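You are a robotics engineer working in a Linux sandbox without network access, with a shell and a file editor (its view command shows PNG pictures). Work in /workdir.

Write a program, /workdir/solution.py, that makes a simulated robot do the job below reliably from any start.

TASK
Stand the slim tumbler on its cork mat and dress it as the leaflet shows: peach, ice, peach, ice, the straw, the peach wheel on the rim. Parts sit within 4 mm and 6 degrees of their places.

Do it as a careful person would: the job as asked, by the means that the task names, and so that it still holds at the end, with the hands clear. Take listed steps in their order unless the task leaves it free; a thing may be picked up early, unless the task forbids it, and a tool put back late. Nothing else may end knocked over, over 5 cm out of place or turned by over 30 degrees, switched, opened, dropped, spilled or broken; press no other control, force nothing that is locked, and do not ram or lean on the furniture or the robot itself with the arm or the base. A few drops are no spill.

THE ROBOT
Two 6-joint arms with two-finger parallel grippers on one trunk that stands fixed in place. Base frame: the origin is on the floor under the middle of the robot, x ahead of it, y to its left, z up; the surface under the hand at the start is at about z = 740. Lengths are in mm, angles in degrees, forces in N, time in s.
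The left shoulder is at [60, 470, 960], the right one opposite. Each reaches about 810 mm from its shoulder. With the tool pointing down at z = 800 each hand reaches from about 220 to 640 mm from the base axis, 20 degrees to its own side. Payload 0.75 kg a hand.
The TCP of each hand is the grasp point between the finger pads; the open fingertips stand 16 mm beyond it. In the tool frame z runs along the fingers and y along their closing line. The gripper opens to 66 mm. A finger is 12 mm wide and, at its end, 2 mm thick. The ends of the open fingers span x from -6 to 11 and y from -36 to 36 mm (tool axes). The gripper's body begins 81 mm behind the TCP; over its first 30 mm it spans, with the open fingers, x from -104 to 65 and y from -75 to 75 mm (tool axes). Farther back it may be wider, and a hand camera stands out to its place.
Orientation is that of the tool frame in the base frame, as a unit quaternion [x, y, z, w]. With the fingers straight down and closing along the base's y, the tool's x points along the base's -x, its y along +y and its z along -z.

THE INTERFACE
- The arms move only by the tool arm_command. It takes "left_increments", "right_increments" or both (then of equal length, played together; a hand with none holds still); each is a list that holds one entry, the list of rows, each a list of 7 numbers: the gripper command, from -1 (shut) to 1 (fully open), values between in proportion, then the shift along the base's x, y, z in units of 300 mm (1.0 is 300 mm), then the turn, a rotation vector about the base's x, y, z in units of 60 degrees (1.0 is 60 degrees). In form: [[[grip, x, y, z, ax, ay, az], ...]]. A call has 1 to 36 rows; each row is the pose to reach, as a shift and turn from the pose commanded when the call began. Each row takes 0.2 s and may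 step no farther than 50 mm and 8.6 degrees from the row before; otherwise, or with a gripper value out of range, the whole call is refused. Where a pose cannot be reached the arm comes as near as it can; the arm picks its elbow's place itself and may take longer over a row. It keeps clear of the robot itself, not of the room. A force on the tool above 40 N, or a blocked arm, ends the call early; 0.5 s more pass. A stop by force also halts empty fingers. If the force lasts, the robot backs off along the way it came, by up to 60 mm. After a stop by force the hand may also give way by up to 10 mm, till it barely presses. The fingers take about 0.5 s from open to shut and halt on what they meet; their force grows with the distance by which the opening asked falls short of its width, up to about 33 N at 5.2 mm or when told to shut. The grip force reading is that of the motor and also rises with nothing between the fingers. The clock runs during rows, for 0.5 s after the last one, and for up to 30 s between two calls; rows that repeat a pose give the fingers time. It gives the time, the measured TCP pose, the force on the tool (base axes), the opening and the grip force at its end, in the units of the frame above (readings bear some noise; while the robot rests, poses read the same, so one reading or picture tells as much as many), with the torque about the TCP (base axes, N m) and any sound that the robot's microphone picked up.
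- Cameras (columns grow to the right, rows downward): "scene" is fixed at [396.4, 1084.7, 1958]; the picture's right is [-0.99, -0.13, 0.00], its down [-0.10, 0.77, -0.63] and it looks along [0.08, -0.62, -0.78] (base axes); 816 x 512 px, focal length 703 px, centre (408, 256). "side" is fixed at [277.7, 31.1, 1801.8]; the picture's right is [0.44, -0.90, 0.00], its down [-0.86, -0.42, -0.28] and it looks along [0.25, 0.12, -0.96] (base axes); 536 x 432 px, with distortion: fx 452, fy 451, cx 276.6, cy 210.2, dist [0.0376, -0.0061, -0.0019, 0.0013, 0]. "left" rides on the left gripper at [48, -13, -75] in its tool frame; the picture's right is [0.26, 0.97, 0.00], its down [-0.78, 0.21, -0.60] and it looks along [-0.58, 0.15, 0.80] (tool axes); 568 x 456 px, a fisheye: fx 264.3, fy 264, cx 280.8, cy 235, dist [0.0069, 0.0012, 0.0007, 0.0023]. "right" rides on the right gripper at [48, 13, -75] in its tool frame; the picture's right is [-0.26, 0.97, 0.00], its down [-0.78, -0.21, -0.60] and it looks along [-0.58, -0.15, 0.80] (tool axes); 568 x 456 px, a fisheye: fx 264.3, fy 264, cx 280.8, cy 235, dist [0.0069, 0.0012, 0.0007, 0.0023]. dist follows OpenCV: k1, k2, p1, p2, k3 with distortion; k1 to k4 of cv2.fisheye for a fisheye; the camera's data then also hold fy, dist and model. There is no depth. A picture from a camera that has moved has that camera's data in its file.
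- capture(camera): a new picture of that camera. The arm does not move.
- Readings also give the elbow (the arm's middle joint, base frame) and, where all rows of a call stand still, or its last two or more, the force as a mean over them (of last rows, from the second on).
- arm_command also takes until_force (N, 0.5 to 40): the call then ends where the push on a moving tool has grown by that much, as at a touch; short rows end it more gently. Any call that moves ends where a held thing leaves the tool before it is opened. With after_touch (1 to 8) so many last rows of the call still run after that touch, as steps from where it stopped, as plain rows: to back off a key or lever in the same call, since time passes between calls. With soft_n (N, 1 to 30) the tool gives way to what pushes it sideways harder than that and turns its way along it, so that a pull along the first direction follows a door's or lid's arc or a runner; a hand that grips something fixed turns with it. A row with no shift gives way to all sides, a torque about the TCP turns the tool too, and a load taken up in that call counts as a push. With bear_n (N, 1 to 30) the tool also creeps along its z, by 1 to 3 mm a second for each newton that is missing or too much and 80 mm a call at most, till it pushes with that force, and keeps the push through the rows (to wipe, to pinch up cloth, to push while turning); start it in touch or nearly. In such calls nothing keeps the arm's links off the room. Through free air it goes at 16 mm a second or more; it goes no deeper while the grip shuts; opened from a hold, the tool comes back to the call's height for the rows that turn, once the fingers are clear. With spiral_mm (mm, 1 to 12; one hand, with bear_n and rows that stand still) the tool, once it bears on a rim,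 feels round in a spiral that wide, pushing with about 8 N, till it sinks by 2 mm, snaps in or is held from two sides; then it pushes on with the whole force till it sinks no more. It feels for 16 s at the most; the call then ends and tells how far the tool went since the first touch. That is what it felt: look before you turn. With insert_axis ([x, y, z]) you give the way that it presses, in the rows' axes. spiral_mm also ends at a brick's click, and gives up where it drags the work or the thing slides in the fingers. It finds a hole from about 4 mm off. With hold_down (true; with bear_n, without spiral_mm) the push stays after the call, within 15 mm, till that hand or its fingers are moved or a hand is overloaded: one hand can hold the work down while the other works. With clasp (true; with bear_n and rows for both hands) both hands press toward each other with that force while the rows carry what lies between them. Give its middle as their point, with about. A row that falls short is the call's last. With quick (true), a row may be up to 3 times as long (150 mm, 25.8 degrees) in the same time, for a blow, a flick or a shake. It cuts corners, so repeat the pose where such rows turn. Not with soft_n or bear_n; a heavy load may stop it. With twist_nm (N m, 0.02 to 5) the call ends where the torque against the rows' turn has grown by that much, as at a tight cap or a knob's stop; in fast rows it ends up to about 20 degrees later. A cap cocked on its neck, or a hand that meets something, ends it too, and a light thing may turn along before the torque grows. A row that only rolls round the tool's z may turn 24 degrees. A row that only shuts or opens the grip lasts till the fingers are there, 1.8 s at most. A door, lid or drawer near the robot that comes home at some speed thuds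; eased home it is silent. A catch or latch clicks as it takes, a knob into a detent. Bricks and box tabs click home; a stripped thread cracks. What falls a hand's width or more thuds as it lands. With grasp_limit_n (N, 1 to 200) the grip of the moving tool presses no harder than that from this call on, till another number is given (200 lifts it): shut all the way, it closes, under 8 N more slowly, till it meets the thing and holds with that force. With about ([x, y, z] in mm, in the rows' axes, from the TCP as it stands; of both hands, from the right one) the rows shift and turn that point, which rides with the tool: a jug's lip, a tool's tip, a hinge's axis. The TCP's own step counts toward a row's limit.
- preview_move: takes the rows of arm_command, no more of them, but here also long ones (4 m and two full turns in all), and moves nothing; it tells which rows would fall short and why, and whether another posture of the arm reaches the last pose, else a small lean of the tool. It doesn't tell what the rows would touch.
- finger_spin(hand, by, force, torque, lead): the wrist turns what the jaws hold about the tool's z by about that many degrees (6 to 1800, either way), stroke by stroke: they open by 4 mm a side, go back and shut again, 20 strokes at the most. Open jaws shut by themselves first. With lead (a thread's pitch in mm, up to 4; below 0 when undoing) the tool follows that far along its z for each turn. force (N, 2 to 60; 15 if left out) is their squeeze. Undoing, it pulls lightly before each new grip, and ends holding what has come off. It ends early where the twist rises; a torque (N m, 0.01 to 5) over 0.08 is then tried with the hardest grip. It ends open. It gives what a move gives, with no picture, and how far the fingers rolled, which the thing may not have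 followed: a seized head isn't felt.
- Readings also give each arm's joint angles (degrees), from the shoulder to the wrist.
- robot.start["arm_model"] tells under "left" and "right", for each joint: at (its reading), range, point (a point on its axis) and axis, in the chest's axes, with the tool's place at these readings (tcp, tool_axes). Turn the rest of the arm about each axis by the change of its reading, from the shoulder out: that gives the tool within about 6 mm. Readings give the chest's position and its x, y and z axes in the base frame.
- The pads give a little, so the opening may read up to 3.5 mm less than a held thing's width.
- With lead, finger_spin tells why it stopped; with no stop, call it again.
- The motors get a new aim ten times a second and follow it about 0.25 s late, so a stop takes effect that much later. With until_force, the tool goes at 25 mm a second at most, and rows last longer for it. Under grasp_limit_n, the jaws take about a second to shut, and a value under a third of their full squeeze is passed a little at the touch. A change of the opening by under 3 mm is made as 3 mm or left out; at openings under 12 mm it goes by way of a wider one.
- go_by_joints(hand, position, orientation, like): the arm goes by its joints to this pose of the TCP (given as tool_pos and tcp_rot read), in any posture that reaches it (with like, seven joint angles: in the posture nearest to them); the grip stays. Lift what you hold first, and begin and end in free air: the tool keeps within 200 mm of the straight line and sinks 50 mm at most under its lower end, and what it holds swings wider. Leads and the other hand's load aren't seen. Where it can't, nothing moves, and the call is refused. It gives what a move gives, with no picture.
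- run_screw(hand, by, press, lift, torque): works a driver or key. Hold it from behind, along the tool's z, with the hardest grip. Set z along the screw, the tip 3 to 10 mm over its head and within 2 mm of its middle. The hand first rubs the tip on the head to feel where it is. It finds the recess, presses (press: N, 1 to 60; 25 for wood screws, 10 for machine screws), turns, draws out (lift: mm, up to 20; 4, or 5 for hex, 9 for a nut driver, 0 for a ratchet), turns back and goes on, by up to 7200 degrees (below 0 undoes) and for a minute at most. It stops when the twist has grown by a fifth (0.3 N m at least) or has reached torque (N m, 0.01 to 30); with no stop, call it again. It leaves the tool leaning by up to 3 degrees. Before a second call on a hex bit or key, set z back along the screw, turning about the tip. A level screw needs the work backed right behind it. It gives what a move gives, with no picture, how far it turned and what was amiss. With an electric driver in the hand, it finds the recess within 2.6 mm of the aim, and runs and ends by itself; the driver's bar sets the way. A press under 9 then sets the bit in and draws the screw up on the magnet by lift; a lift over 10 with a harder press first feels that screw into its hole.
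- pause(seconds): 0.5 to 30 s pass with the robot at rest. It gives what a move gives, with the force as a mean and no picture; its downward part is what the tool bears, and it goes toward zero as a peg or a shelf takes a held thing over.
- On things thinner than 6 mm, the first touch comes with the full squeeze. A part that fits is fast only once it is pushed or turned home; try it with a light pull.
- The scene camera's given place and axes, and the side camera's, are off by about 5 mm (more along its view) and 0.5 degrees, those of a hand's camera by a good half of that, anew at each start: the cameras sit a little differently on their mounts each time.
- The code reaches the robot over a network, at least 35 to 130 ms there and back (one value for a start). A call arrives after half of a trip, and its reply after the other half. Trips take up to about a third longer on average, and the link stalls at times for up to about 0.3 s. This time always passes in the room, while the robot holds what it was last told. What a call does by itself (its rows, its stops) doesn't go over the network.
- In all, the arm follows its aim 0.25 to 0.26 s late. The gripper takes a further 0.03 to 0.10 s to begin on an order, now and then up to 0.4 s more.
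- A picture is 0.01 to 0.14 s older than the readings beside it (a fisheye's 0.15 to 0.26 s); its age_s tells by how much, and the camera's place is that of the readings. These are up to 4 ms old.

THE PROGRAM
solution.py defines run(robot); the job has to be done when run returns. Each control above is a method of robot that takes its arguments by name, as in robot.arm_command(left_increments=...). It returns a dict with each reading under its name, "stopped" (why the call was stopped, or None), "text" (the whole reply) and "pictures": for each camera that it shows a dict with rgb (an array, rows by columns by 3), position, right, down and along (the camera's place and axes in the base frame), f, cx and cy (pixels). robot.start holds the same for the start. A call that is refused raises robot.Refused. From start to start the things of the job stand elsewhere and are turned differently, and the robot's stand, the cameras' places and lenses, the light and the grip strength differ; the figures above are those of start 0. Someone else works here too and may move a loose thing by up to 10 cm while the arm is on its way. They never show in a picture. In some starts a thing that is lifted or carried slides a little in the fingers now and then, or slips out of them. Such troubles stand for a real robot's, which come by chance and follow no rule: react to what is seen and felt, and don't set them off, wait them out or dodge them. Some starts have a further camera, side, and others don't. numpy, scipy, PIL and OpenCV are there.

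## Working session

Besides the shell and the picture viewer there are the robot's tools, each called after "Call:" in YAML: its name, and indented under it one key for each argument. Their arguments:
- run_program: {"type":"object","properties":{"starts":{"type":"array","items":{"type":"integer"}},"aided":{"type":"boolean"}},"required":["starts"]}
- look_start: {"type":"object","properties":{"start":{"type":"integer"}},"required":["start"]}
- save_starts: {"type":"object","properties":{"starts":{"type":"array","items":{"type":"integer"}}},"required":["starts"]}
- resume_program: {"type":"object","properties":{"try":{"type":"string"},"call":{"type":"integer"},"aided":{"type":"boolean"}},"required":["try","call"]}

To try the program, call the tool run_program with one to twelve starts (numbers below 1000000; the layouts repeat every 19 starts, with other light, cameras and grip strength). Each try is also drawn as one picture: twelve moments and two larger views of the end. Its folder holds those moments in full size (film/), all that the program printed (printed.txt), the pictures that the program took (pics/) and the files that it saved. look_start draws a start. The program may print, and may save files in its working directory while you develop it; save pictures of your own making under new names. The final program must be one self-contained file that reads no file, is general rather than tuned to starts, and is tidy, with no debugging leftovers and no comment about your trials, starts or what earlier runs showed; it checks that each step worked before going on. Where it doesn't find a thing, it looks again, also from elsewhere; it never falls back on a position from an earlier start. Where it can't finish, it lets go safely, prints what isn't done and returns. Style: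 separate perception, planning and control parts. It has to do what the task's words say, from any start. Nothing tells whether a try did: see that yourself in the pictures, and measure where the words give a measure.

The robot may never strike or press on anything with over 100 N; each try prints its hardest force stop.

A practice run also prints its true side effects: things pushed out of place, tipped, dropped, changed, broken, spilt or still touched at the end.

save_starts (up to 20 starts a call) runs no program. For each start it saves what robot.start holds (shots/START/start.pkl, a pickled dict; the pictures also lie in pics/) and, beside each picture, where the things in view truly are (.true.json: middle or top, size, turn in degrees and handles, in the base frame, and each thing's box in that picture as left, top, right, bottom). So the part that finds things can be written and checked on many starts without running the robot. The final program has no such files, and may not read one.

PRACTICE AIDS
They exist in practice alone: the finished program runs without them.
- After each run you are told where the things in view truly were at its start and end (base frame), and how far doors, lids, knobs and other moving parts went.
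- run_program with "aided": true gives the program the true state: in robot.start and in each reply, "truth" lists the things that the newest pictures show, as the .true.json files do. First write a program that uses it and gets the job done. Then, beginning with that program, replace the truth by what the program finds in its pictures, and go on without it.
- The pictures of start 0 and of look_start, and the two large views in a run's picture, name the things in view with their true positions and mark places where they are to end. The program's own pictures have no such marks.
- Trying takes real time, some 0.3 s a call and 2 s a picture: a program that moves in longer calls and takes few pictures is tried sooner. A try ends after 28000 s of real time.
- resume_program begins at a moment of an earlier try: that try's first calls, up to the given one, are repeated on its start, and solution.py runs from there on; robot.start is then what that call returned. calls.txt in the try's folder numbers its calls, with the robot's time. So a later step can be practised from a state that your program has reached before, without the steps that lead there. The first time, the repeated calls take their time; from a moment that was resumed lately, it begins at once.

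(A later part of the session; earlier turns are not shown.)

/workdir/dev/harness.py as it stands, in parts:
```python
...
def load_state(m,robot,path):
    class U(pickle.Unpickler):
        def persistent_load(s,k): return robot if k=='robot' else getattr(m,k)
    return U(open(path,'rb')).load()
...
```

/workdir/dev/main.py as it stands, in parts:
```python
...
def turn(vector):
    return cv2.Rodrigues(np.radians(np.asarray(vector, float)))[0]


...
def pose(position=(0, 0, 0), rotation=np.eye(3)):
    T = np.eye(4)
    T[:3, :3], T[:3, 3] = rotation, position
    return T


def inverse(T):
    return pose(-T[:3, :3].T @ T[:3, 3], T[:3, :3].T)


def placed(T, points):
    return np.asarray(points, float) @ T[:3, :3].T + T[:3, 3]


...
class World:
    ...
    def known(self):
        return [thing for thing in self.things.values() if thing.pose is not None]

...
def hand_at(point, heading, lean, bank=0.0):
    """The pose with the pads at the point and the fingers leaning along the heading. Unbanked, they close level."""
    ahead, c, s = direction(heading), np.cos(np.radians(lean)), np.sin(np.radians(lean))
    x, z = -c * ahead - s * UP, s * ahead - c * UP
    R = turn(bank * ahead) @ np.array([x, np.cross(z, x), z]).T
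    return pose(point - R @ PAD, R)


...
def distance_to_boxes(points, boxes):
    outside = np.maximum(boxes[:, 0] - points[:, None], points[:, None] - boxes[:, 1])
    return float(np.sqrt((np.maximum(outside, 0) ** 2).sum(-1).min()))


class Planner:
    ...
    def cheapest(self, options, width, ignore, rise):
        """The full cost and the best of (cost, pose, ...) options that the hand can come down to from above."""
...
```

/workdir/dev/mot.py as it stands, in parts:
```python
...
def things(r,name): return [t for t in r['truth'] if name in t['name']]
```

```bash
cd /workdir && ls runs/071_start57/pics | sed -n '60,110p' | tr '\n' ' '; sed -n 140,420p src/p2_perception.py
```

```text
101_left.png 110_left.json 110_left.png 116_left.json 116_left.png 119_left.json 119_left.png 122_left.json 122_left.png 125_left.json 125_left.png 127_left.json 127_left.png 130_left.json 130_left.png 132_left.json 132_left.png         grain = np.quantile(slope[self.blind == 0], 0.3)
        rough = np.clip(35 * (slope - 3 * grain - 0.5), 0, 90).astype(np.float32)
        return cv2.morphologyEx(rough, cv2.MORPH_CLOSE, cv2.getStructuringElement(cv2.MORPH_ELLIPSE, (9, 9)))

    def compare(self, earlier, points, earlier_points):
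        """Adds the channel "change": what differs from an earlier picture, laid over this one at the points."""
        warp = cv2.estimateAffine2D(earlier.pixels(earlier_points), self.pixels(points), method=cv2.LMEDS)[0]
        change = cv2.GaussianBlur(self.rgb - cv2.warpAffine(earlier.rgb, warp, self.rgb.shape[1::-1]), (0, 0), 1.3)
        change = np.minimum(np.linalg.norm(change, axis=2), 60)
        self.channels["change"] = cv2.morphologyEx(change, cv2.MORPH_CLOSE, np.ones((4, 4)))

    def redness(self, origins, axes, along):
        """How red straws with these origins and axes would be, at these distances along them."""
        origins, axes = np.broadcast_arrays(origins, axes)
        facing = unit(np.cross(axes, np.cross(self.eye - origins, axes)))
        uv = self.pixels((origins + STRAW_RADIUS * facing)[..., None, :] + along[:, None] * axes[..., None, :])
        pink, red = (map_coordinates(image, [uv[..., 1], uv[..., 0]], order=1)
                     for image in (self.channel("pink"), self.rgb[..., 0]))
        return 1.3 * pink / (red + 60)

    def stripes(self, origins, axes, along):
        """The stripes on such straws as complex numbers: their strength and phase."""
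        phase = 2 * np.pi * along / STRIPE_PITCH
        waves = np.linalg.pinv(np.c_[np.cos(phase), np.sin(phase), np.ones(len(phase))])
        return self.redness(origins, axes, along) @ (waves[0] + 1j * waves[1])

    def straw_end(self, end, axis, hidden):
        """How far beyond this point a straw ends along its axis, or None if that does not show.

        It ends between its last red and the place where the next red is due.
        """
        along = np.arange(-45, 32, 0.5)
        across = unit(np.cross(axis, self.eye - end))
        reds = along[self.redness(end + np.outer(np.linspace(-2.6, 2.6, 5), across), axis, along).max(0) > 0.2]
        gaps = np.diff(np.r_[reds, along[-1]]) > 12
        if not gaps.any():
            return None
        last = reds[np.argmax(gaps)]
        due = reds[reds > last - STRIPE_PITCH][0] + STRIPE_PITCH
        near = end + np.outer(last + np.arange(-8, 9), axis)
        if last < along[0] + STRIPE_PITCH or nearest(hidden, self.pixels(near)).any():
            return None
        return (last + due) / 2

    def shown(self, kind):
        """How much each pixel looks like a thing of this kind, from 0 to 1."""
        return np.clip(self.channel(kind.channel) / (1.5 * kind.level), 0, 1)

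    def cover(self, mask, points, margin):
        """Marks in the mask what the convex hull of the points hides."""
        outline = Outline(self, points, 6)
        if len(outline.uv) > 2:
            polygon = [np.round(outline.uv).astype(np.int32)]
            cv2.fillPoly(mask, polygon, 1)
            cv2.polylines(mask, polygon, True, 1, 2 * margin + 1)

    def region(self, points, margin):
        mask = np.zeros_like(self.blind)
        self.cover(mask, points, margin)
        return mask


def nearest(image, uv):
    columns = np.clip(np.round(uv[..., 0]).astype(int), 0, image.shape[1] - 1)
    rows = np.clip(np.round(uv[..., 1]).astype(int), 0, image.shape[0] - 1)
    return image[rows, columns]


class Outline:
    """Evenly spaced points on the outline of a convex shape, as a picture would show it."""

    def __init__(self, picture, corners, spacing=3.0):
        self.picture = picture
        rays = unit(corners - picture.eye)
        middle = unit(rays.min(0) + rays.max(0))
        if (rays @ middle).min() < 0.05 or (rays @ picture.pose[:3, 2]).max() < 0.2:
            self.points, self.uv, self.normals = np.zeros((0, 3)), np.zeros((0, 2)), np.zeros((0, 2))
            return
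        flat = rays @ turn_onto(UP, middle)
        first = cv2.convexHull((1000 * flat[:, :2] / flat[:, 2:]).astype(np.float32), returnPoints=False).ravel()
        second = np.roll(first, -1)
        spans = np.linalg.norm(rays[first] - rays[second], axis=1) * picture.data["f"]
        ends = np.r_[0, np.cumsum(spans)]
        count = int(np.clip(ends[-1] / spacing, 24, 240))
        along = (np.arange(count) + 0.5) * ends[-1] / count
        k = np.searchsorted(ends, along) - 1
        a, b = corners[first[k]], corners[second[k]]
        self.points = a + (b - a) * ((along - ends[k]) / spans[k])[:, None]
        self.uv = picture.pixels(self.points)
        tangents = unit(picture.pixels(self.points + 0.05 * unit(b - a)) - self.uv)
        self.normals = tangents[:, ::-1] * [1, -1] * np.sign(picture.pose[:3, 2] @ middle + 1.0)

    def motion(self, origin):
        """How the points move in the picture with a twist of the shape about the origin."""
        slopes = np.stack([self.picture.pixels(self.points + 0.05 * e) - self.uv for e in np.eye(3)], -1) / 0.05
        return np.concatenate([slopes, np.radians(np.cross((self.points - origin)[:, None], slopes))], -1)

    def in_sight(self, hidden):
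        return nearest(hidden, self.uv) == 0

    def contrast(self, shown, hidden, shifts, reach):
        """For each set of shifts of the points, the mean step from outside to inside."""
        uv = self.uv + shifts
        seen = nearest(hidden, uv) == 0
        steps = nearest(shown, uv - reach * self.normals) - nearest(shown, uv + reach * self.normals)
        return (steps * seen).sum(-1) / np.maximum(seen.sum(-1), 0.6 * len(self.uv))

    def edges(self, channel, reach):
        """For each point, how far outward the picture's best edge lies, and its step."""
        offsets = np.arange(-reach - 2, reach + 2.01, 0.5)
        uv = self.uv[:, None] + offsets[:, None] * self.normals[:, None]
        profile = map_coordinates(channel, [uv[..., 1], uv[..., 0]], order=1, mode="nearest")
        steps, offsets = profile[:, :-6] - profile[:, 6:], offsets[3:-3]
        best = np.clip(np.argmax(steps * np.exp(-0.5 * (offsets / reach) ** 2), 1), 1, len(offsets) - 2)
        before, peak, after = (steps[np.arange(len(best)), best + k] for k in (-1, 0, 1))
        fine = np.clip(0.5 * (before - after) / np.minimum(before - 2 * peak + after, -1e-6), -1, 1)
        return offsets[best] + 0.5 * fine, peak


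@dataclass
class Match:
    """A shape fitted to a picture. Its unknowns are scaled to a prior spread of one."""
    values: np.ndarray
    covariance: np.ndarray
    visible: float = 0.0    # the part of the outline that is in sight
    support: float = 0.0    # the part of that which lies on an edge
    contrast: float = 0.0


def coarse_match(picture, kind, T, root, hidden):
    """Tries the poses within the prior, given by its root, on a grid."""
    corners = placed(T, kind.shape)
    outline = Outline(picture, corners, 7)
    seen = outline.in_sight(hidden)
    if not len(seen):
        return np.zeros(6)
    motion = outline.motion(T[:3, 3]) @ root
    used = motion[seen] if seen.mean() > 0.3 else motion
    _, spreads, axes = np.linalg.svd(used.reshape(-1, 6) / np.sqrt(len(used)), full_matrices=False)
    step = max(1.5, np.cbrt(np.prod(np.maximum(7 * spreads[:3], 2)) / 12000))
    ticks = [np.arange(-n, n + 1) * step / max(s, 1e-6) for s in spreads[:3] for n in [int(3.5 * s / step)]]
    grid = np.stack(np.meshgrid(*ticks), -1).reshape(-1, 3)
    grid = grid[(grid ** 2).sum(1) < 3.6 ** 2] @ axes[:3]
    scores = outline.contrast(picture.shown(kind), hidden, np.einsum("pij,gj->gpi", motion, grid), max(2.0, step))
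    return grid[np.argmax(scores - 0.006 * (grid ** 2).sum(1))]


def match(picture, kind, T, root, hidden, search=True):
    """Fits the outline of a shape near pose T to the edges in a picture."""
    values = coarse_match(picture, kind, T, root, hidden) if search else np.zeros(6)
    channel = picture.shown(kind) * 1.5 * kind.level if kind is MAT else picture.channel(kind.channel)
    scale = picture.scale_at(T[:3, 3])
    growth, drift, noise = 0.4 + 0.15 * scale, 0.15 + 0.1 * scale, 0.7 + kind.lumps * scale
    for reach in (6, 4, 3, 2.5, 2.5):
        moved = nudged(T, root @ values)
        outline = Outline(picture, placed(moved, kind.shape))
        seen = outline.in_sight(hidden)
        if seen.sum() < 8:
            return Match(values, np.eye(6))
        offsets, steps = outline.edges(channel, reach)
        good = seen & (steps > 0.3 * kind.level)
        if kind.share < 1:      # stripes don't show where the ends are
            heights = placed(inverse(moved), outline.points)[:, 2]
            good &= (heights > kind.shape[:, 2].min() + 0.01) & (heights < kind.shape[:, 2].max() - 0.01)
        rows = np.einsum("pi,pij->pj", outline.normals, outline.motion(moved[:3, 3])) @ root
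        A = np.c_[rows, np.full(len(rows), growth), drift * outline.normals][good]
        wanted = (offsets + rows @ values)[good]
        unknowns = np.r_[values, 0, 0, 0]
        for softness in (reach, reach / 2, 1.0):
            weights = 1 / (1 + ((wanted - A @ unknowns) / (softness * noise)) ** 2) / noise ** 2
            covariance = np.linalg.inv((A.T * weights) @ A + np.eye(9))
            unknowns = covariance @ (A.T * weights) @ wanted
        values = unknowns[:6]
    support = (abs(wanted - A @ unknowns) < 1.5 * noise).sum() / seen.sum() / kind.share
    contrast = outline.contrast(picture.shown(kind), hidden, 0.0, 2.0) / kind.share
    return Match(values, covariance[:6, :6], seen.mean(), support, float(contrast))


# ======================================================================================
# Perception: the estimate of the world
# ======================================================================================

class Body:
    """A camera or a thing. Its pose is in the base frame, or in the tool frame of its holder."""

    def __init__(self, name, kind, span):
        self.name, self.kind, self.span = name, kind, span
        self.pose, self.holder, self.fit = None, None, None
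        self.last_pose = None       # where it was when it went missing


class ArmModel:
    """Where an arm's tool truly is: its readings plus a joint offset, a sag and a wobble."""
    OFFSET = np.array([1.5, 1.5, 1.5, 2.5, 2.5, 2.5])
    SAG = np.array([0.0, 0.5, 0.5, 0.7, 0.7, 0.0])
    WOBBLE = np.array([0.04, 0.06, 0.06, 0.12, 0.12, 0.12])

    def __init__(self, start, side, span):
        self.side, self.span = side, span
        self.kinematics = Kinematics(start, side)
        self.errors = np.zeros(18)
        self.read(start)

    def read(self, reply):
        rotation = Rotation.from_quat(reply[self.side + "_tcp_rot"]).as_matrix()
        self.reading = pose(reply[self.side + "_tool_pos"], rotation)
        self.joints = np.array(reply[self.side + "_joint angles"])[Kinematics.JOINTS]
        self.width, self.squeeze = reply[self.side + "_grip_width"], reply[self.side + "_finger_force"]

    def error_terms(self):
        T, J, points = self.kinematics.forward(self.joints)
        levers = np.cross(placed(T, [0, 0, -100]) - points, -UP)
        return np.hstack([np.eye(6), np.diag((levers * J[3:].T).sum(1) / 500), np.eye(6)])

    def true_joints(self):
        return self.joints + self.error_terms() @ self.errors

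    def tool(self):
        """The tool's true pose, and its twist per unit of each error."""
        true, J, _ = self.kinematics.forward(self.true_joints())
        return true @ inverse(self.kinematics.forward(self.joints)[0]) @ self.reading, J @ self.error_terms()


class World:
    """A Kalman filter over the poses of the cameras and things and over the arms' errors."""
    THINGS = {"mat": MAT, "glass": GLASS, "board": BOARD, "pan": PAN, "stand": STAND, "peach 1": PEACH,
              "peach 2": PEACH, "wheel": WHEEL, "ice 1": ICE, "ice 2": ICE, "straw": STRAW}

    def __init__(self, start):
        self.cov = np.zeros((0, 0))
        self.arms, self.cameras, self.told_mounts, self.gains = {}, {}, {}, {}
        for side in SIDES:
            spreads = np.r_[ArmModel.OFFSET, ArmModel.SAG, ArmModel.WOBBLE]
            self.arms[side] = ArmModel(start, side, self.add_unknowns(spreads))
        for name, data in start["pictures"].items():
            camera = self.cameras[name] = Body(name, None, self.add_unknowns(np.zeros(6)))
            told = Picture(name, data).pose
            if name in SIDES:
                self.told_mounts[name] = inverse(self.arms[name].reading) @ told
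                self.put(camera, self.told_mounts[name], [3, 3, 3, 0.25, 0.25, 0.25], name)
            else:
                self.put(camera, told, [6, 6, 7, 0.5, 0.5, 0.5])
        self.things = {name: Body(name, kind, self.add_unknowns(np.zeros(6))) for name, kind in self.THINGS.items()}

    def add_unknowns(self, spreads):
        span = slice(len(self.cov), len(self.cov) + len(spreads))
        self.cov = np.pad(self.cov, (0, len(spreads)))
        self.loosen(span, spreads)
        return span

    def loosen(self, span, spreads, lever=None):
        """Adds doubt. For a pose, the turns may be about a point that lies a lever short of its origin."""
        root = np.diag(spreads) if lever is None else twists_at(lever, np.diag(spreads))
        self.cov[span, span] += root @ root.T

    def loosen_along(self, load, shift):
        """Adds doubt that a held thing may have slid by a shift, which is given in the base frame."""
        twist = np.r_[shift @ self.tool(load.holder)[:3, :3], 0, 0, 0]
        self.cov[load.span, load.span] += np.outer(twist, twist)

    def put(self, body, T, spreads, holder=None):
        """Starts a body's estimate anew."""
        body.pose, body.holder = T, holder
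        self.cov[body.span], self.cov[:, body.span] = 0, 0
        self.loosen(body.span, spreads)

    def lose(self, thing):
        if thing.pose is not None:
            thing.last_pose = self.where(thing)
        thing.pose, thing.holder = None, None

    def known(self):
        return [thing for thing in self.things.values() if thing.pose is not None]

    def tool(self, side):
        return self.arms[side].tool()[0]

    def where(self, body):
        if body.pose is None:
            raise Trouble(f"the {body.name} has gone")
        return body.pose if body.holder is None else self.tool(body.holder) @ body.pose
```

```bash
cd /workdir && ls runs/071_start57/pics | grep png | tr '\n' ' '; python - <<'E'
import cv2,numpy as np,glob
fs=sorted(glob.glob('runs/071_start57/pics/*_left.png'))
i=[k for k,f in enumerate(fs) if '110_' in f][0]
ims=[cv2.imread(f) for f in fs[i-3:i+3]]
for im,f in zip(ims,fs[i-3:i+3]): cv2.putText(im,f[-12:-9],(10,25),0,.8,(255,255,255),2)
cv2.imwrite('tmp/a.png',np.vstack([np.hstack(ims[:3]),np.hstack(ims[3:])]))
E
```

```text
000_left.png 000_right.png 000_scene.png 000_side.png 004_left.png 007_left.png 009_left.png 012_left.png 015_left.png 019_left.png 022_left.png 024_left.png 028_left.png 043_left.png 045_left.png 048_left.png 050_left.png 053_left.png 057_left.png 059_left.png 065_left.png 068_left.png 073_left.png 078_left.png 081_left.png 089_left.png 091_left.png 094_left.png 096_left.png 101_left.png 110_left.png 116_left.png 119_left.png 122_left.png 125_left.png 127_left.png 130_left.png 132_left.png 
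```

View /workdir/tmp/a.png

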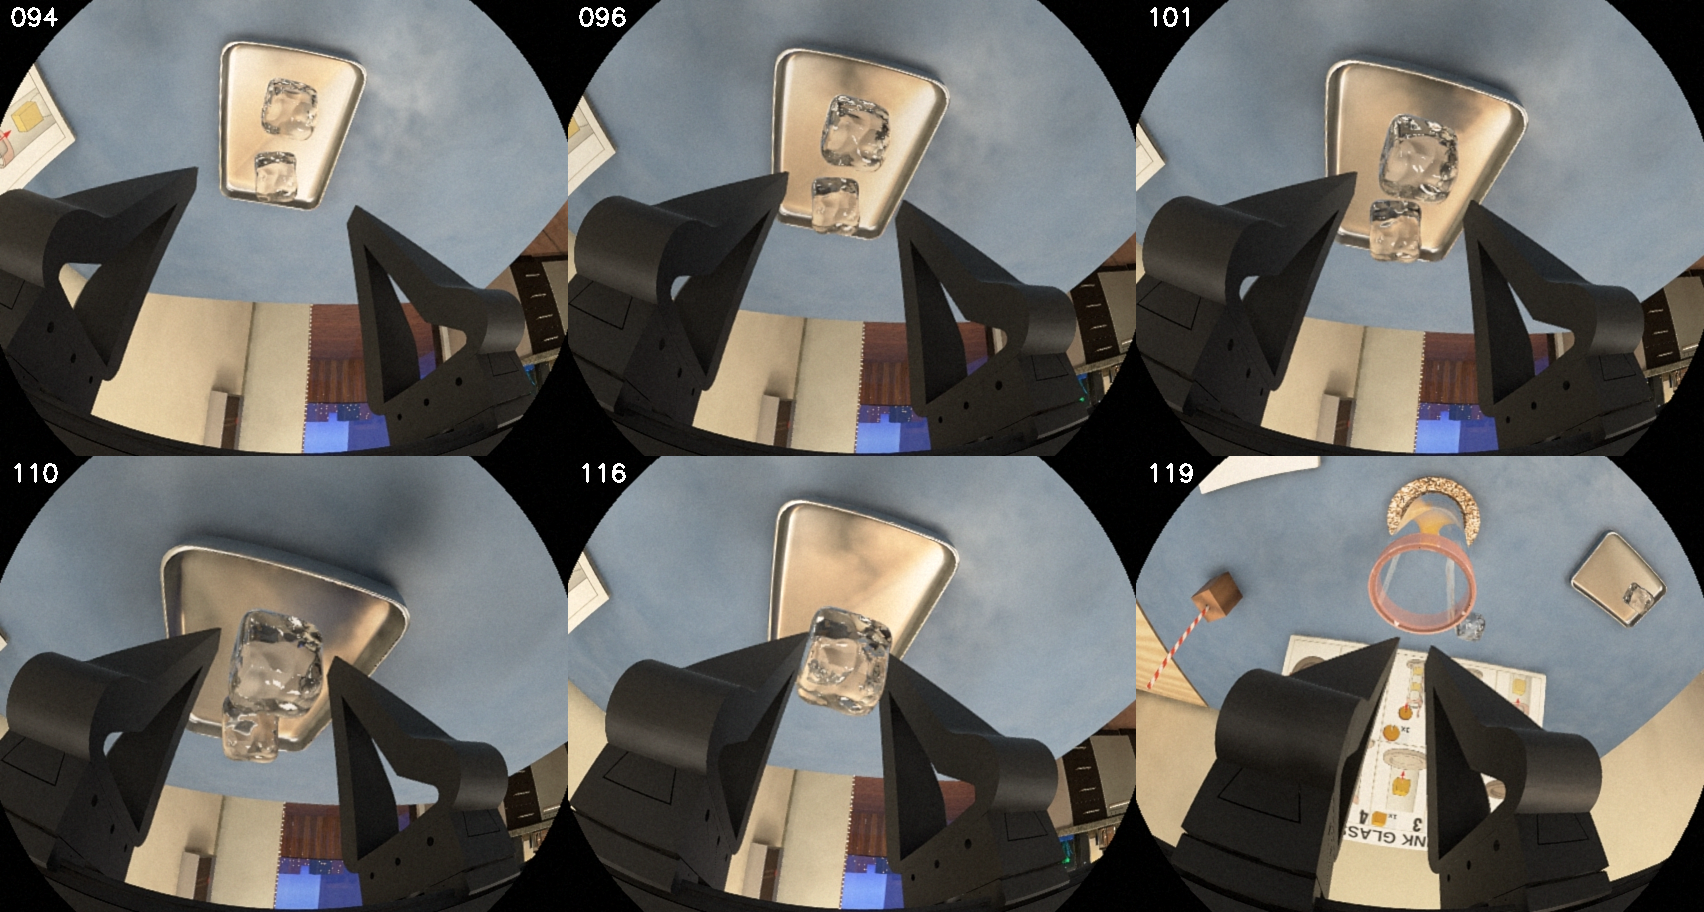

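```bash
cd /workdir && nproc && cat > dev/fall.py <<'E'
"""fall.py: which pieces fallen on the table can be grasped"""
import sys,json,glob,itertools,numpy as np,cv2
from multiprocessing import Pool
sys.path.insert(0,'/workdir/dev'); import main as m, harness
m.print=lambda *a,**k:None
st=sorted(glob.glob('/workdir/runs/065_start37/state_*.pkl'),key=lambda f:int(f.split('_')[-1][:-4]))[2]
job=harness.load_state(m,None,st); W=job.world; plan=job.left.plan
piece=W.things['ice 1']; grip=job.PIECE_GRIPS[piece.kind]; raised=grip.width/2-grip.depth
job.mat.pose=m.pose([588,239,751.]); job.glass.pose=m.pose([587,240,905.])
SETS={'now':(range(0,55,6),(0,-12,12),(0,-9,9)),'askew':(range(0,55,6),(0,-12,12,-24,24,-36,36),(0,-9,9)),
      'both':(range(0,55,6),(0,-12,12,-24,24,-36,36),(0,-9,9,-18,18))}
def cell(a):
    name,x,y=a; leans,askews,banks=SETS[name]; n=0
    p=np.array([x,y,757.])
    if np.hypot(x-588,y-239)<68: return 'G'
    for t in W.known():
        if t.name in('board','pan') and m.distance_to_boxes(m.placed(m.inverse(t.pose),[p]),np.array([[t.kind.bulk.min(0),t.kind.bulk.max(0)]]))<20: return 'o'
    for yaw in (0,22,45,68):
        piece.pose=m.pose(p,m.turn(yaw*m.UP))
        opts=[(1e3*k,m.hand_at(p+raised*m.UP,yaw+q+s,l,b)) for k,(b,s,l,q) in enumerate(itertools.product(banks,askews,leans,(0,90,180,270)))]
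        n+=plan.cheapest(opts,48,[piece],60)[1] is not None
    return '.' if n==4 else str(n)
if __name__=='__main__':
    xs=range(820,340,-25); ys=range(640,-60,-25)
    with Pool() as P:
        out={n:np.array(P.map(cell,[(n,x,y) for x in xs for y in ys])).reshape(len(xs),-1) for n in SETS}
    for i,x in enumerate(xs): print(x,'  |  '.join(''.join(out[n][i]) for n in SETS))
E
time OMP_NUM_THREADS=1 python dev/fall.py
```

```text
2
820 0000000000000000000000000000  |  0000000000000000000000000000  |  0000000000000000000000000000
795 0000000000000000000000000000  |  0000000000000000000000000000  |  0000000000000000000000000000
770 0000000000000000000000000000  |  0000000000000000000000000000  |  0000000000000000000000000000
745 3............300000000000000  |  ..............00000000000000  |  ..............00000000000000
720 .............320000000000000  |  ...............0000000000000  |  ...............0000000000000
695 ..............31000000000000  |  ...............2000000000000  |  ...............2000000000000
670 ..............30000000000000  |  ...............0000000000000  |  ...............0000000000000
645 ..............3GGG0002300000  |  ...............GGG001..00000  |  ...............GGG001..00000
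620 oooo..........GGGGG033..3000  |  oooo..........GGGGG0.....000  |  oooo..........GGGGG0.....000
595 ooooo.........GGGGG2.....300  |  ooooo.........GGGGG3......00  |  ooooo.........GGGGG3......00
570 ooooo.........GGGGG.......30  |  ooooo.........GGGGG........0  |  ooooo.........GGGGG........0
545 ooooo.........GGGGG.......30  |  ooooo.........GGGGG........0  |  ooooo.........GGGGG........0
520 ooooo.....................30  |  ooooo......................0  |  ooooo......................0
495 ...oo..............oooooooo0  |  ...oo..............oooooooo0  |  ...oo..............oooooooo0
470 ...................oooooooo0  |  ...................oooooooo0  |  ...................oooooooo0
445 ...................oooooooo1  |  ...................oooooooo2  |  ...................oooooooo.
420 ...................oooooooo.  |  ...................oooooooo.  |  ...................oooooooo.
395 ...................oooooooo.  |  ...................oooooooo.  |  ...................oooooooo.
370 ...................oooooooo.  |  ...................oooooooo.  |  ...................oooooooo.
345 ............................  |  ............................  |  ............................
real	7m34.037s
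user	14m35.528s
sys	0m0.151s
```

```bash
cd /workdir && for r in 061_start20:381 061_start20:562 061_start32:332 065_start36:440 059_start20:509; do d=${r%:*}; n=${r#*:}; echo "== $r"; grep -B5 -A2 "^\[$n\] Try" runs/$d/dbg.txt | cut -c1-140; done; grep -l "slid?" runs/0[5-7]*/dbg.txt runs/0[5-7]*/printed.txt 2>/dev/null | wc -l; cat dev/jumps.py | head -20
```

```text
== 061_start20:381
[377] load straw 0.31
[377]   straw 147.0 146.6 slid 0.1 0.91
[380] load straw 0.31
[380]   straw 150.0 146.0 slid 3.2 0.91
[380] stand 260 27 -50
[381] Trying again, as the left arm was stopped: stopped in row 1 (left hand): the held thing left the tool; the commanded pose is now the m
[382] load straw 0.31
[382] gap 260.0 [ 5.1  4.9 10.9  8.2]
== 061_start20:562
[556] gone straw 0.21
[559] straw in glass 0.23 0.8 [ -5.7 -20.9 -51. ]
[561]   end left 1 4.75 1.6 0.8
[561] lean 0.3 0.52
[562]   end left 1 2.75 0.9 0.8
[562] Trying again, as the wheel has slipped out of the fingers.
[566] gone board 0.49
[571] gone board 0.44
== 061_start32:332
[326]   straw 124.0 125.8 slid -0.1 0.98
[328] load straw 0.33
[328]   straw 135.5 134.0 slid -0.0 0.98
[330] load straw 0.32
[330]   straw 147.0 146.2 slid 0.0 0.98
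[332] Trying again, as the left arm was stopped: stopped in row 2 (left hand): the held thing left the tool; the commanded pose is now the m
[333] load straw 0.32
[333] gap 232.0 [ 5.4  4.6 11.5  9.2]
== 065_start36:440
[427]   straw 147.0 144.8 slid 1.8 1.05
[429] load straw 0.32
[431]   straw 150.0 148.4 slid 2.0 1.05
[431] stand 280 17 -40
[433] load straw 0.32
[440] Trying again, as the straw has slipped out of the fingers.
[443] straw in glass 0.12 1.6 [ -1.  -20.4 -51. ]
[445]   end left 1 1.25 0.3 0.7
== 059_start20:509
[499] load straw 0.32
[501]   straw 89.5 89.2 slid -0.1 0.86
[504] load straw 0.32
[504]   straw 101.0 102.5 slid 0.2 0.86
[507] load straw 0.32
[509] Trying again, as the straw has slipped out of the fingers.
[512] straw in glass 0.2 1.9 [-21.8   2.  -51.1]
[515] prime 15.6
12
"""jumps.py RUN... : moves of the things between pictures"""
from replay import *
for run in sys.argv[1:]:
    st,log=pickle.load(open(folder(run)+'/log.pkl','rb')); last={}
    for k,(n,kw,r) in enumerate([('capture',{},st)]+log):
        if n!='capture' or not r.get('truth'): continue
        for t in r['truth']:
            if any(q in t['name'] for q in ('cork','pan','board','stand','tumbler')):
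                c=np.array(t['centre']); p=last.get(t['name'])
                if p is not None and np.linalg.norm(c-p[1])>15 and not('tumbler' in t['name'] and k<45): print(run,t['name'],p[0],p[1],'->',k,c,'yaw',p[2],t['yaw'])
                last[t['name']]=(k,c,t['yaw'])
```

```bash
cd /workdir && cat dev/drops.py; cat dev/replay.py; ls runs | tail -32 | tr '\n' ' '; cd dev; python drops.py $(ls ../runs | grep -E "^06[5-9]|^070" | while read r; do [ -f ../runs/$r/log.pkl ] && echo ${r%%_*}/${r##*start}; done) 2>&1 | tail -70
```

```text
"""drops.py RUNPREFIX: true pose of each piece just before and after its release"""
import sys,pickle,glob,numpy as np
for d in sorted(glob.glob(f'/workdir/runs/{sys.argv[1]}_*')):
    st,log=pickle.load(open(d+'/log.pkl','rb')); G=None; held=None; out=[]
    for k,(n,kw,r) in enumerate(log,1):
        if n!='capture' or not r.get('truth'): continue
        for t in r['truth']:
            if 'tumbler' in t['name']: G=np.array(t['centre'])
        if G is None: continue
        ins=[t for t in r['truth'] if t['name'] in('peach piece','ice block') and np.linalg.norm((t['centre']-G)[:2])<15]
        if not ins: continue
        top=max(ins,key=lambda t:t['centre'][2]); f=lambda t:f"{(t['centre']-G)[:2].astype(int).tolist()} z{t['centre'][2]:.0f} t{t['tilt']} y{t['yaw']:.0f}"
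        if top['centre'][2]>885: held=(k,top)
        elif held: print(d[-10:],held[0],held[1]['name'][:5],f(held[1]),'->',f(top),' below',[f(t) for t in ins if t is not top][-1:]); held=None
"""replay.py RUN [cur] : replays a run; import and use play(run) for snapshots"""
import sys; sys.path.insert(0,'/workdir/dev')
import importlib.util, pickle, copy, glob, numpy as np, traceback
class End(BaseException): pass
class Robot:
    class Refused(Exception): pass
    def __init__(s,start,log): s.start,s.log,s.k=start,log,0; s.truth=start.get('truth')
    def __getattr__(s,name):
        def call(**kw):
            if s.k>=len(s.log): raise End
            n,k0,rep=s.log[s.k]
            while name=='capture' and n!='capture':
                if not isinstance(rep,tuple): s.world.read(rep); s.last=rep
                s.k+=1
                if s.k>=len(s.log): raise End
                n,k0,rep=s.log[s.k]
            if name!='capture' and n=='capture': return dict(s.last,stopped=None)
            if k0.get('camera')!=kw.get('camera'): print('DIVERGED at',s.k,n,name); raise End
            if name!='capture': s.last=rep
            s.k+=1
            if isinstance(rep,tuple): raise s.Refused(rep[1])
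            if name=='capture': s.truth=rep.get('truth')
            return rep
        return call
def folder(run):
    a=str(run).split('/'); return glob.glob(f'/workdir/runs/{int(a[0]):03d}_'+(f'start{a[1]}' if len(a)>1 else '*'))[0]
def load(run,cur=False):
    d=folder(run)
    if cur: import main as m
    else:
        sp=importlib.util.spec_from_file_location('main',d+'/main_used.py'); m=importlib.util.module_from_spec(sp); sys.modules['main']=m; sp.loader.exec_module(m)
    return m,pickle.load(open(d+'/log.pkl','rb'))
def play(run,cur=False,quiet=True,hook=None):
    """returns list of dict(k,pic,before,after,seen,truth) for each observe"""
    m,(st,log)=load(run,cur); r=Robot(st,log); S=[]
    m.print=(lambda *a,**k:None) if quiet else (lambda *a,**k:print(f'[{r.k}]',*a,**k))
    orig=m.World.observe
    def cp(w): return copy.deepcopy(w,{id(t.kind):t.kind for t in w.things.values()})
    def obs(w,pic,things,*a,**kw):
        b=cp(w); seen=orig(w,pic,things,*a,**kw); p=copy.copy(pic)
        S.append(dict(k=r.k,pic=p,before=b,after=cp(w),seen={t.name:v for t,v in seen.items()},truth=r.truth))
        return seen
    m.World.observe=obs; init=m.World.__init__
    def ini(w,*a): init(w,*a); r.world=w
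    m.World.__init__=ini
    if hook: hook(m,r)
    try:
        import os,harness
        ns={}; src=open(folder(run)+'/solution.py').read(); ls=harness.load_state
        def ls2(*a): j=ls(*a); r.world=j.world; r.last=st; return j
        if 'def entry(' in src:
            exec(src,ns); harness.load_state=ls2; ns['print']=m.print
            try: ns['entry'](r)
            finally: harness.load_state=ls
        elif os.path.exists(folder(run)+'/resume.txt'):
            path,first,last=eval(open(folder(run)+'/resume.txt').read()); job=harness.load_state(m,r,path); r.world=job.world; r.last=st
            steps=job.steps; job.steps=lambda:steps()[first:last]; job.run()
        else: m.run(r)
    except End: pass
    except Exception as e: print('EXC',repr(e)); quiet or traceback.print_exc()
    m.World.observe=orig; m.World.__init__=init; del m.print
    return m,S,log
067_start47 067_start48 067_start49 068_start1 068_start10 068_start2 068_start3 068_start5 068_start6 068_start8 068_start9 069_start0 069_start12 069_start14 069_start4 069_start5 069_start9 070_start11 070_start13 070_start16 070_start2 070_start7 071_start50 071_start51 071_start52 071_start53 071_start54 071_start55 071_start56 071_start57 071_start58 071_start59 
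```

```bash
cd /workdir && python dev/drops.py 068 | cut -c1-150; python dev/drops.py 069| cut -c1-150; python dev/drops.py 070| cut -c1-150
```

```text
068_start1 111 peach [-4, 2] z918 t1 y-21 -> [3, -5] z773 t0 y-20  below []
068_start1 158 ice b [-6, 2] z919 t1 y152 -> [0, 5] z803 t87 y-137  below ['[2, -5] z773 t0 y-20']
068_start1 201 peach [-4, 2] z916 t0 y-112 -> [-6, -3] z831 t11 y-107  below ['[4, 3] z803 t88 y-127']
068_start1 236 ice b [-9, 3] z913 t6 y-108 -> [-6, -4] z862 t16 y-139  below ['[4, 3] z803 t87 y-129']
68_start10 120 peach [-4, 2] z917 t1 y-25 -> [4, -2] z773 t0 y-36  below []
68_start10 160 ice b [-5, 2] z919 t2 y-31 -> [-1, 0] z803 t93 y7  below ['[4, -2] z773 t0 y-36']
68_start10 195 peach [-3, 3] z917 t2 y-116 -> [8, -1] z832 t10 y-93  below ['[4, -2] z773 t0 y-35']
68_start10 228 ice b [-6, 2] z917 t8 y-112 -> [-6, 1] z863 t20 y-106  below ['[4, -2] z773 t0 y-35']
068_start2 68 peach [-6, 2] z917 t3 y155 -> [7, 1] z773 t92 y-75  below []
068_start2 105 ice b [-5, 3] z919 t1 y151 -> [0, -6] z802 t2 y154  below ['[7, 1] z773 t92 y-75']
068_start2 139 peach [-4, 2] z917 t1 y-115 -> [-6, 2] z832 t9 y-134  below ['[0, -6] z802 t2 y154']
068_start2 173 ice b [-5, 2] z918 t6 y-111 -> [-7, 1] z863 t14 y-112  below ['[0, -6] z802 t2 y154']
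068_start3 79 peach [-4, 2] z916 t1 y-27 -> [1, -1] z773 t0 y75  below []
068_start3 121 ice b [-1, 2] z918 t5 y-32 -> [1, 4] z804 t98 y100  below ['[2, -2] z773 t0 y75']
068_start3 199 peach [-3, 3] z915 t2 y-117 -> [-5, 3] z831 t18 y-120  below ['[2, -1] z773 t0 y76']
068_start3 243 ice b [-5, 2] z916 t7 y-114 -> [-6, 2] z863 t19 y-112  below ['[2, -1] z773 t0 y76']
068_start5 74 peach [-4, 1] z916 t2 y-22 -> [-6, 2] z773 t0 y-22  below []
068_start5 110 ice b [-6, 2] z918 t2 y152 -> [7, 1] z803 t83 y-165  below ['[-6, 2] z773 t0 y-22']
068_start5 144 peach [-4, 2] z917 t2 y-113 -> [-6, 3] z831 t11 y-115  below ['[6, 0] z803 t87 y-172']
068_start5 180 ice b [-6, 3] z920 t5 y154 -> [-6, 3] z862 t14 y151  below ['[7, 0] z803 t86 y-172']
068_start6 68 peach [-4, 2] z916 t1 y-117 -> [-1, 6] z773 t92 y52  below []
068_start6 116 ice b [-5, 2] z918 t9 y-112 -> [7, 3] z802 t175 y6  below ['[-4, 3] z773 t92 y49']
068_start6 154 peach [-5, 2] z915 t3 y153 -> [3, 8] z832 t3 y151  below ['[7, 3] z802 t174 y7']
068_start6 201 ice b [-5, 2] z917 t7 y-113 -> [-6, 0] z863 t10 y-113  below ['[5, 3] z833 t4 y156']
068_start8 86 peach [-5, 2] z916 t5 y159 -> [5, 0] z773 t180 y-77  below []
068_start8 123 ice b [-9, 3] z920 t1 y153 -> [5, 0] z803 t98 y-52  below ['[5, -1] z773 t180 y-77']
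068_start8 167 peach [-3, 1] z917 t2 y-112 -> [5, -5] z832 t9 y-114  below ['[5, -1] z773 t180 y-77']
068_start8 199 ice b [-5, 2] z917 t8 y-107 -> [-7, 2] z863 t18 y-112  below ['[5, -1] z773 t180 y-77']
068_start9 69 peach [-5, 2] z916 t1 y-25 -> [2, 3] z773 t92 y116  below []
068_start9 115 ice b [-5, 2] z917 t2 y148 -> [-1, -5] z802 t3 y147  below ['[3, 4] z773 t92 y114']
068_start9 149 peach [-4, 2] z915 t1 y-25 -> [-6, 5] z832 t9 y-43  below ['[1, -5] z802 t3 y146']
068_start9 182 ice b [-6, 2] z917 t4 y150 -> [-5, 4] z863 t16 y144  below ['[5, -5] z802 t3 y146']
069_start0 70 peach [1, 1] z916 t1 y-23 -> [1, 0] z773 t0 y-17  below []
069_start0 109 ice b [-1, 0] z918 t2 y152 -> [-1, 6] z804 t7 y156  below ['[2, 0] z773 t0 y-17']
069_start0 150 peach [1, 0] z915 t2 y-114 -> [6, 1] z833 t11 y-122  below ['[-5, 4] z804 t7 y149']
069_start0 190 ice b [-2, -1] z918 t8 y-108 -> [-6, 0] z864 t18 y-102  below ['[-5, 4] z804 t7 y150']
69_start12 136 peach [1, 1] z914 t1 y-20 -> [0, -4] z773 t0 y-52  below []
69_start12 178 ice b [5, 0] z917 t4 y157 -> [-2, 0] z803 t87 y173  below ['[0, -4] z773 t0 y-52']
69_start12 212 peach [1, 1] z915 t0 y-109 -> [-6, 4] z831 t12 y-118  below ['[0, -4] z773 t0 y-52']
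69_start12 247 ice b [1, 1] z917 t1 y156 -> [-6, 4] z862 t15 y151  below ['[0, -4] z773 t0 y-52']
69_start14 90 peach [-1, 0] z916 t1 y-22 -> [-4, -2] z773 t0 y-25  below []
69_start14 133 ice b [0, 0] z917 t4 y156 -> [4, 4] z803 t87 y102  below ['[-4, -3] z773 t0 y-25']
69_start14 169 peach [-1, 1] z917 t1 y-112 -> [1, 8] z832 t10 y-100  below ['[-4, -3] z773 t0 y-25']
69_start14 205 ice b [0, 0] z918 t3 y156 -> [-4, -6] z863 t11 y145  below ['[-4, -3] z773 t0 y-25']
069_start4 116 peach [0, 1] z916 t2 y-24 -> [1, 5] z773 t0 y-45  below []
069_start4 157 ice b [-2, 1] z919 t4 y151 -> [-3, -5] z803 t87 y140  below ['[1, 5] z773 t0 y-45']
069_start4 196 peach [-1, 1] z916 t2 y-115 -> [-5, 3] z832 t15 y-122  below ['[1, -4] z803 t91 y140']
069_start4 227 ice b [-1, 0] z917 t7 y-110 -> [0, 7] z862 t11 y-97  below ['[1, -5] z803 t88 y137']
069_start5 106 peach [-1, 0] z916 t1 y-22 -> [-3, -2] z773 t0 y-21  below []
069_start5 151 ice b [-1, 0] z918 t1 y154 -> [5, -3] z804 t7 y141  below ['[-3, -2] z773 t0 y-21']
069_start5 183 peach [0, 0] z918 t1 y-112 -> [-6, 2] z833 t15 y-119  below ['[5, -4] z804 t7 y141']
069_start5 215 ice b [-3, 1] z921 t6 y153 -> [-5, 4] z864 t15 y144  below ['[5, -4] z804 t7 y141']
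069_start9 87 peach [-1, 1] z915 t1 y-25 -> [-1, 3] z778 t45 y-80  below []
069_start9 120 ice b [-1, 1] z917 t1 y150 -> [0, 8] z802 t95 y-167  below ['[5, -6] z773 t91 y-71']
069_start9 154 peach [0, 1] z917 t0 y-25 -> [6, -4] z832 t7 y-27  below ['[1, 8] z803 t87 y-167']
069_start9 189 ice b [-3, 1] z914 t4 y150 -> [-6, 4] z863 t17 y149  below ['[-1, 8] z802 t89 y-166']
70_start11 70 peach [0, 1] z918 t2 y156 -> [-3, 0] z773 t180 y120  below []
70_start11 114 ice b [0, 0] z917 t2 y152 -> [2, 6] z803 t87 y178  below ['[-3, 0] z773 t180 y120']
70_start11 149 peach [0, 0] z916 t2 y-114 -> [2, -7] z833 t6 y-144  below ['[3, 5] z803 t87 y180']
70_start11 182 ice b [3, -2] z918 t7 y-109 -> [-2, -6] z863 t8 y-129  below ['[2, 6] z803 t87 y179']
70_start11 207 ice b [-2, -6] z888 t8 y-129 -> [-2, -7] z877 t8 y-129  below ['[2, 6] z816 t86 y179']
70_start13 77 peach [0, 0] z916 t1 y-26 -> [7, -1] z773 t91 y99  below []
70_start13 120 ice b [1, 0] z915 t6 y-112 -> [-3, 3] z804 t5 y-119  below ['[7, -1] z773 t91 y99']
70_start13 157 peach [1, 1] z915 t1 y-117 -> [7, -3] z833 t8 y-102  below ['[-6, 3] z804 t5 y-124']
70_start13 195 ice b [-1, 0] z917 t6 y-113 -> [4, 4] z864 t2 y-107  below ['[-5, 2] z804 t4 y-124']
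70_start16 65 peach [0, 2] z914 t2 y-24 -> [-3, 5] z773 t91 y-164  below []
70_start16 105 ice b [-2, 1] z919 t0 y151 -> [5, 1] z802 t86 y130  below ['[-3, 5] z773 t91 y-163']
70_start16 139 peach [0, 1] z915 t2 y-115 -> [2, 7] z830 t12 y-105  below ['[6, -5] z802 t88 y131']
70_start16 174 ice b [-1, 0] z916 t8 y-110 -> [-3, 5] z861 t10 y-111  below ['[5, -5] z802 t86 y131']
070_start2 101 peach [-1, 2] z918 t3 y155 -> [-2, 2] z773 t92 y74  below []
070_start2 136 ice b [-1, 1] z920 t2 y150 -> [4, 6] z802 t91 y178  below ['[-2, 2] z773 t92 y73']
070_start2 169 peach [0, 1] z916 t0 y-115 -> [-1, 6] z831 t11 y-115  below ['[5, 6] z802 t91 y178']
070_start2 200 ice b [-1, 0] z917 t6 y-111 -> [-4, 4] z862 t14 y-111  below ['[5, 5] z802 t91 y179']
070_start7 70 peach [-1, 1] z916 t0 y-28 -> [-4, -3] z773 t0 y-18  below []
070_start7 116 ice b [4, -1] z916 t11 y152 -> [1, 6] z804 t7 y179  below ['[-4, -3] z773 t0 y-18']
070_start7 165 peach [-1, 0] z912 t5 y-118 -> [6, 3] z834 t5 y-125  below ['[-2, 7] z804 t7 y177']
070_start7 197 ice b [-2, 0] z919 t7 y-114 -> [-7, 2] z865 t9 y-114  below ['[-3, 6] z804 t7 y177']
```

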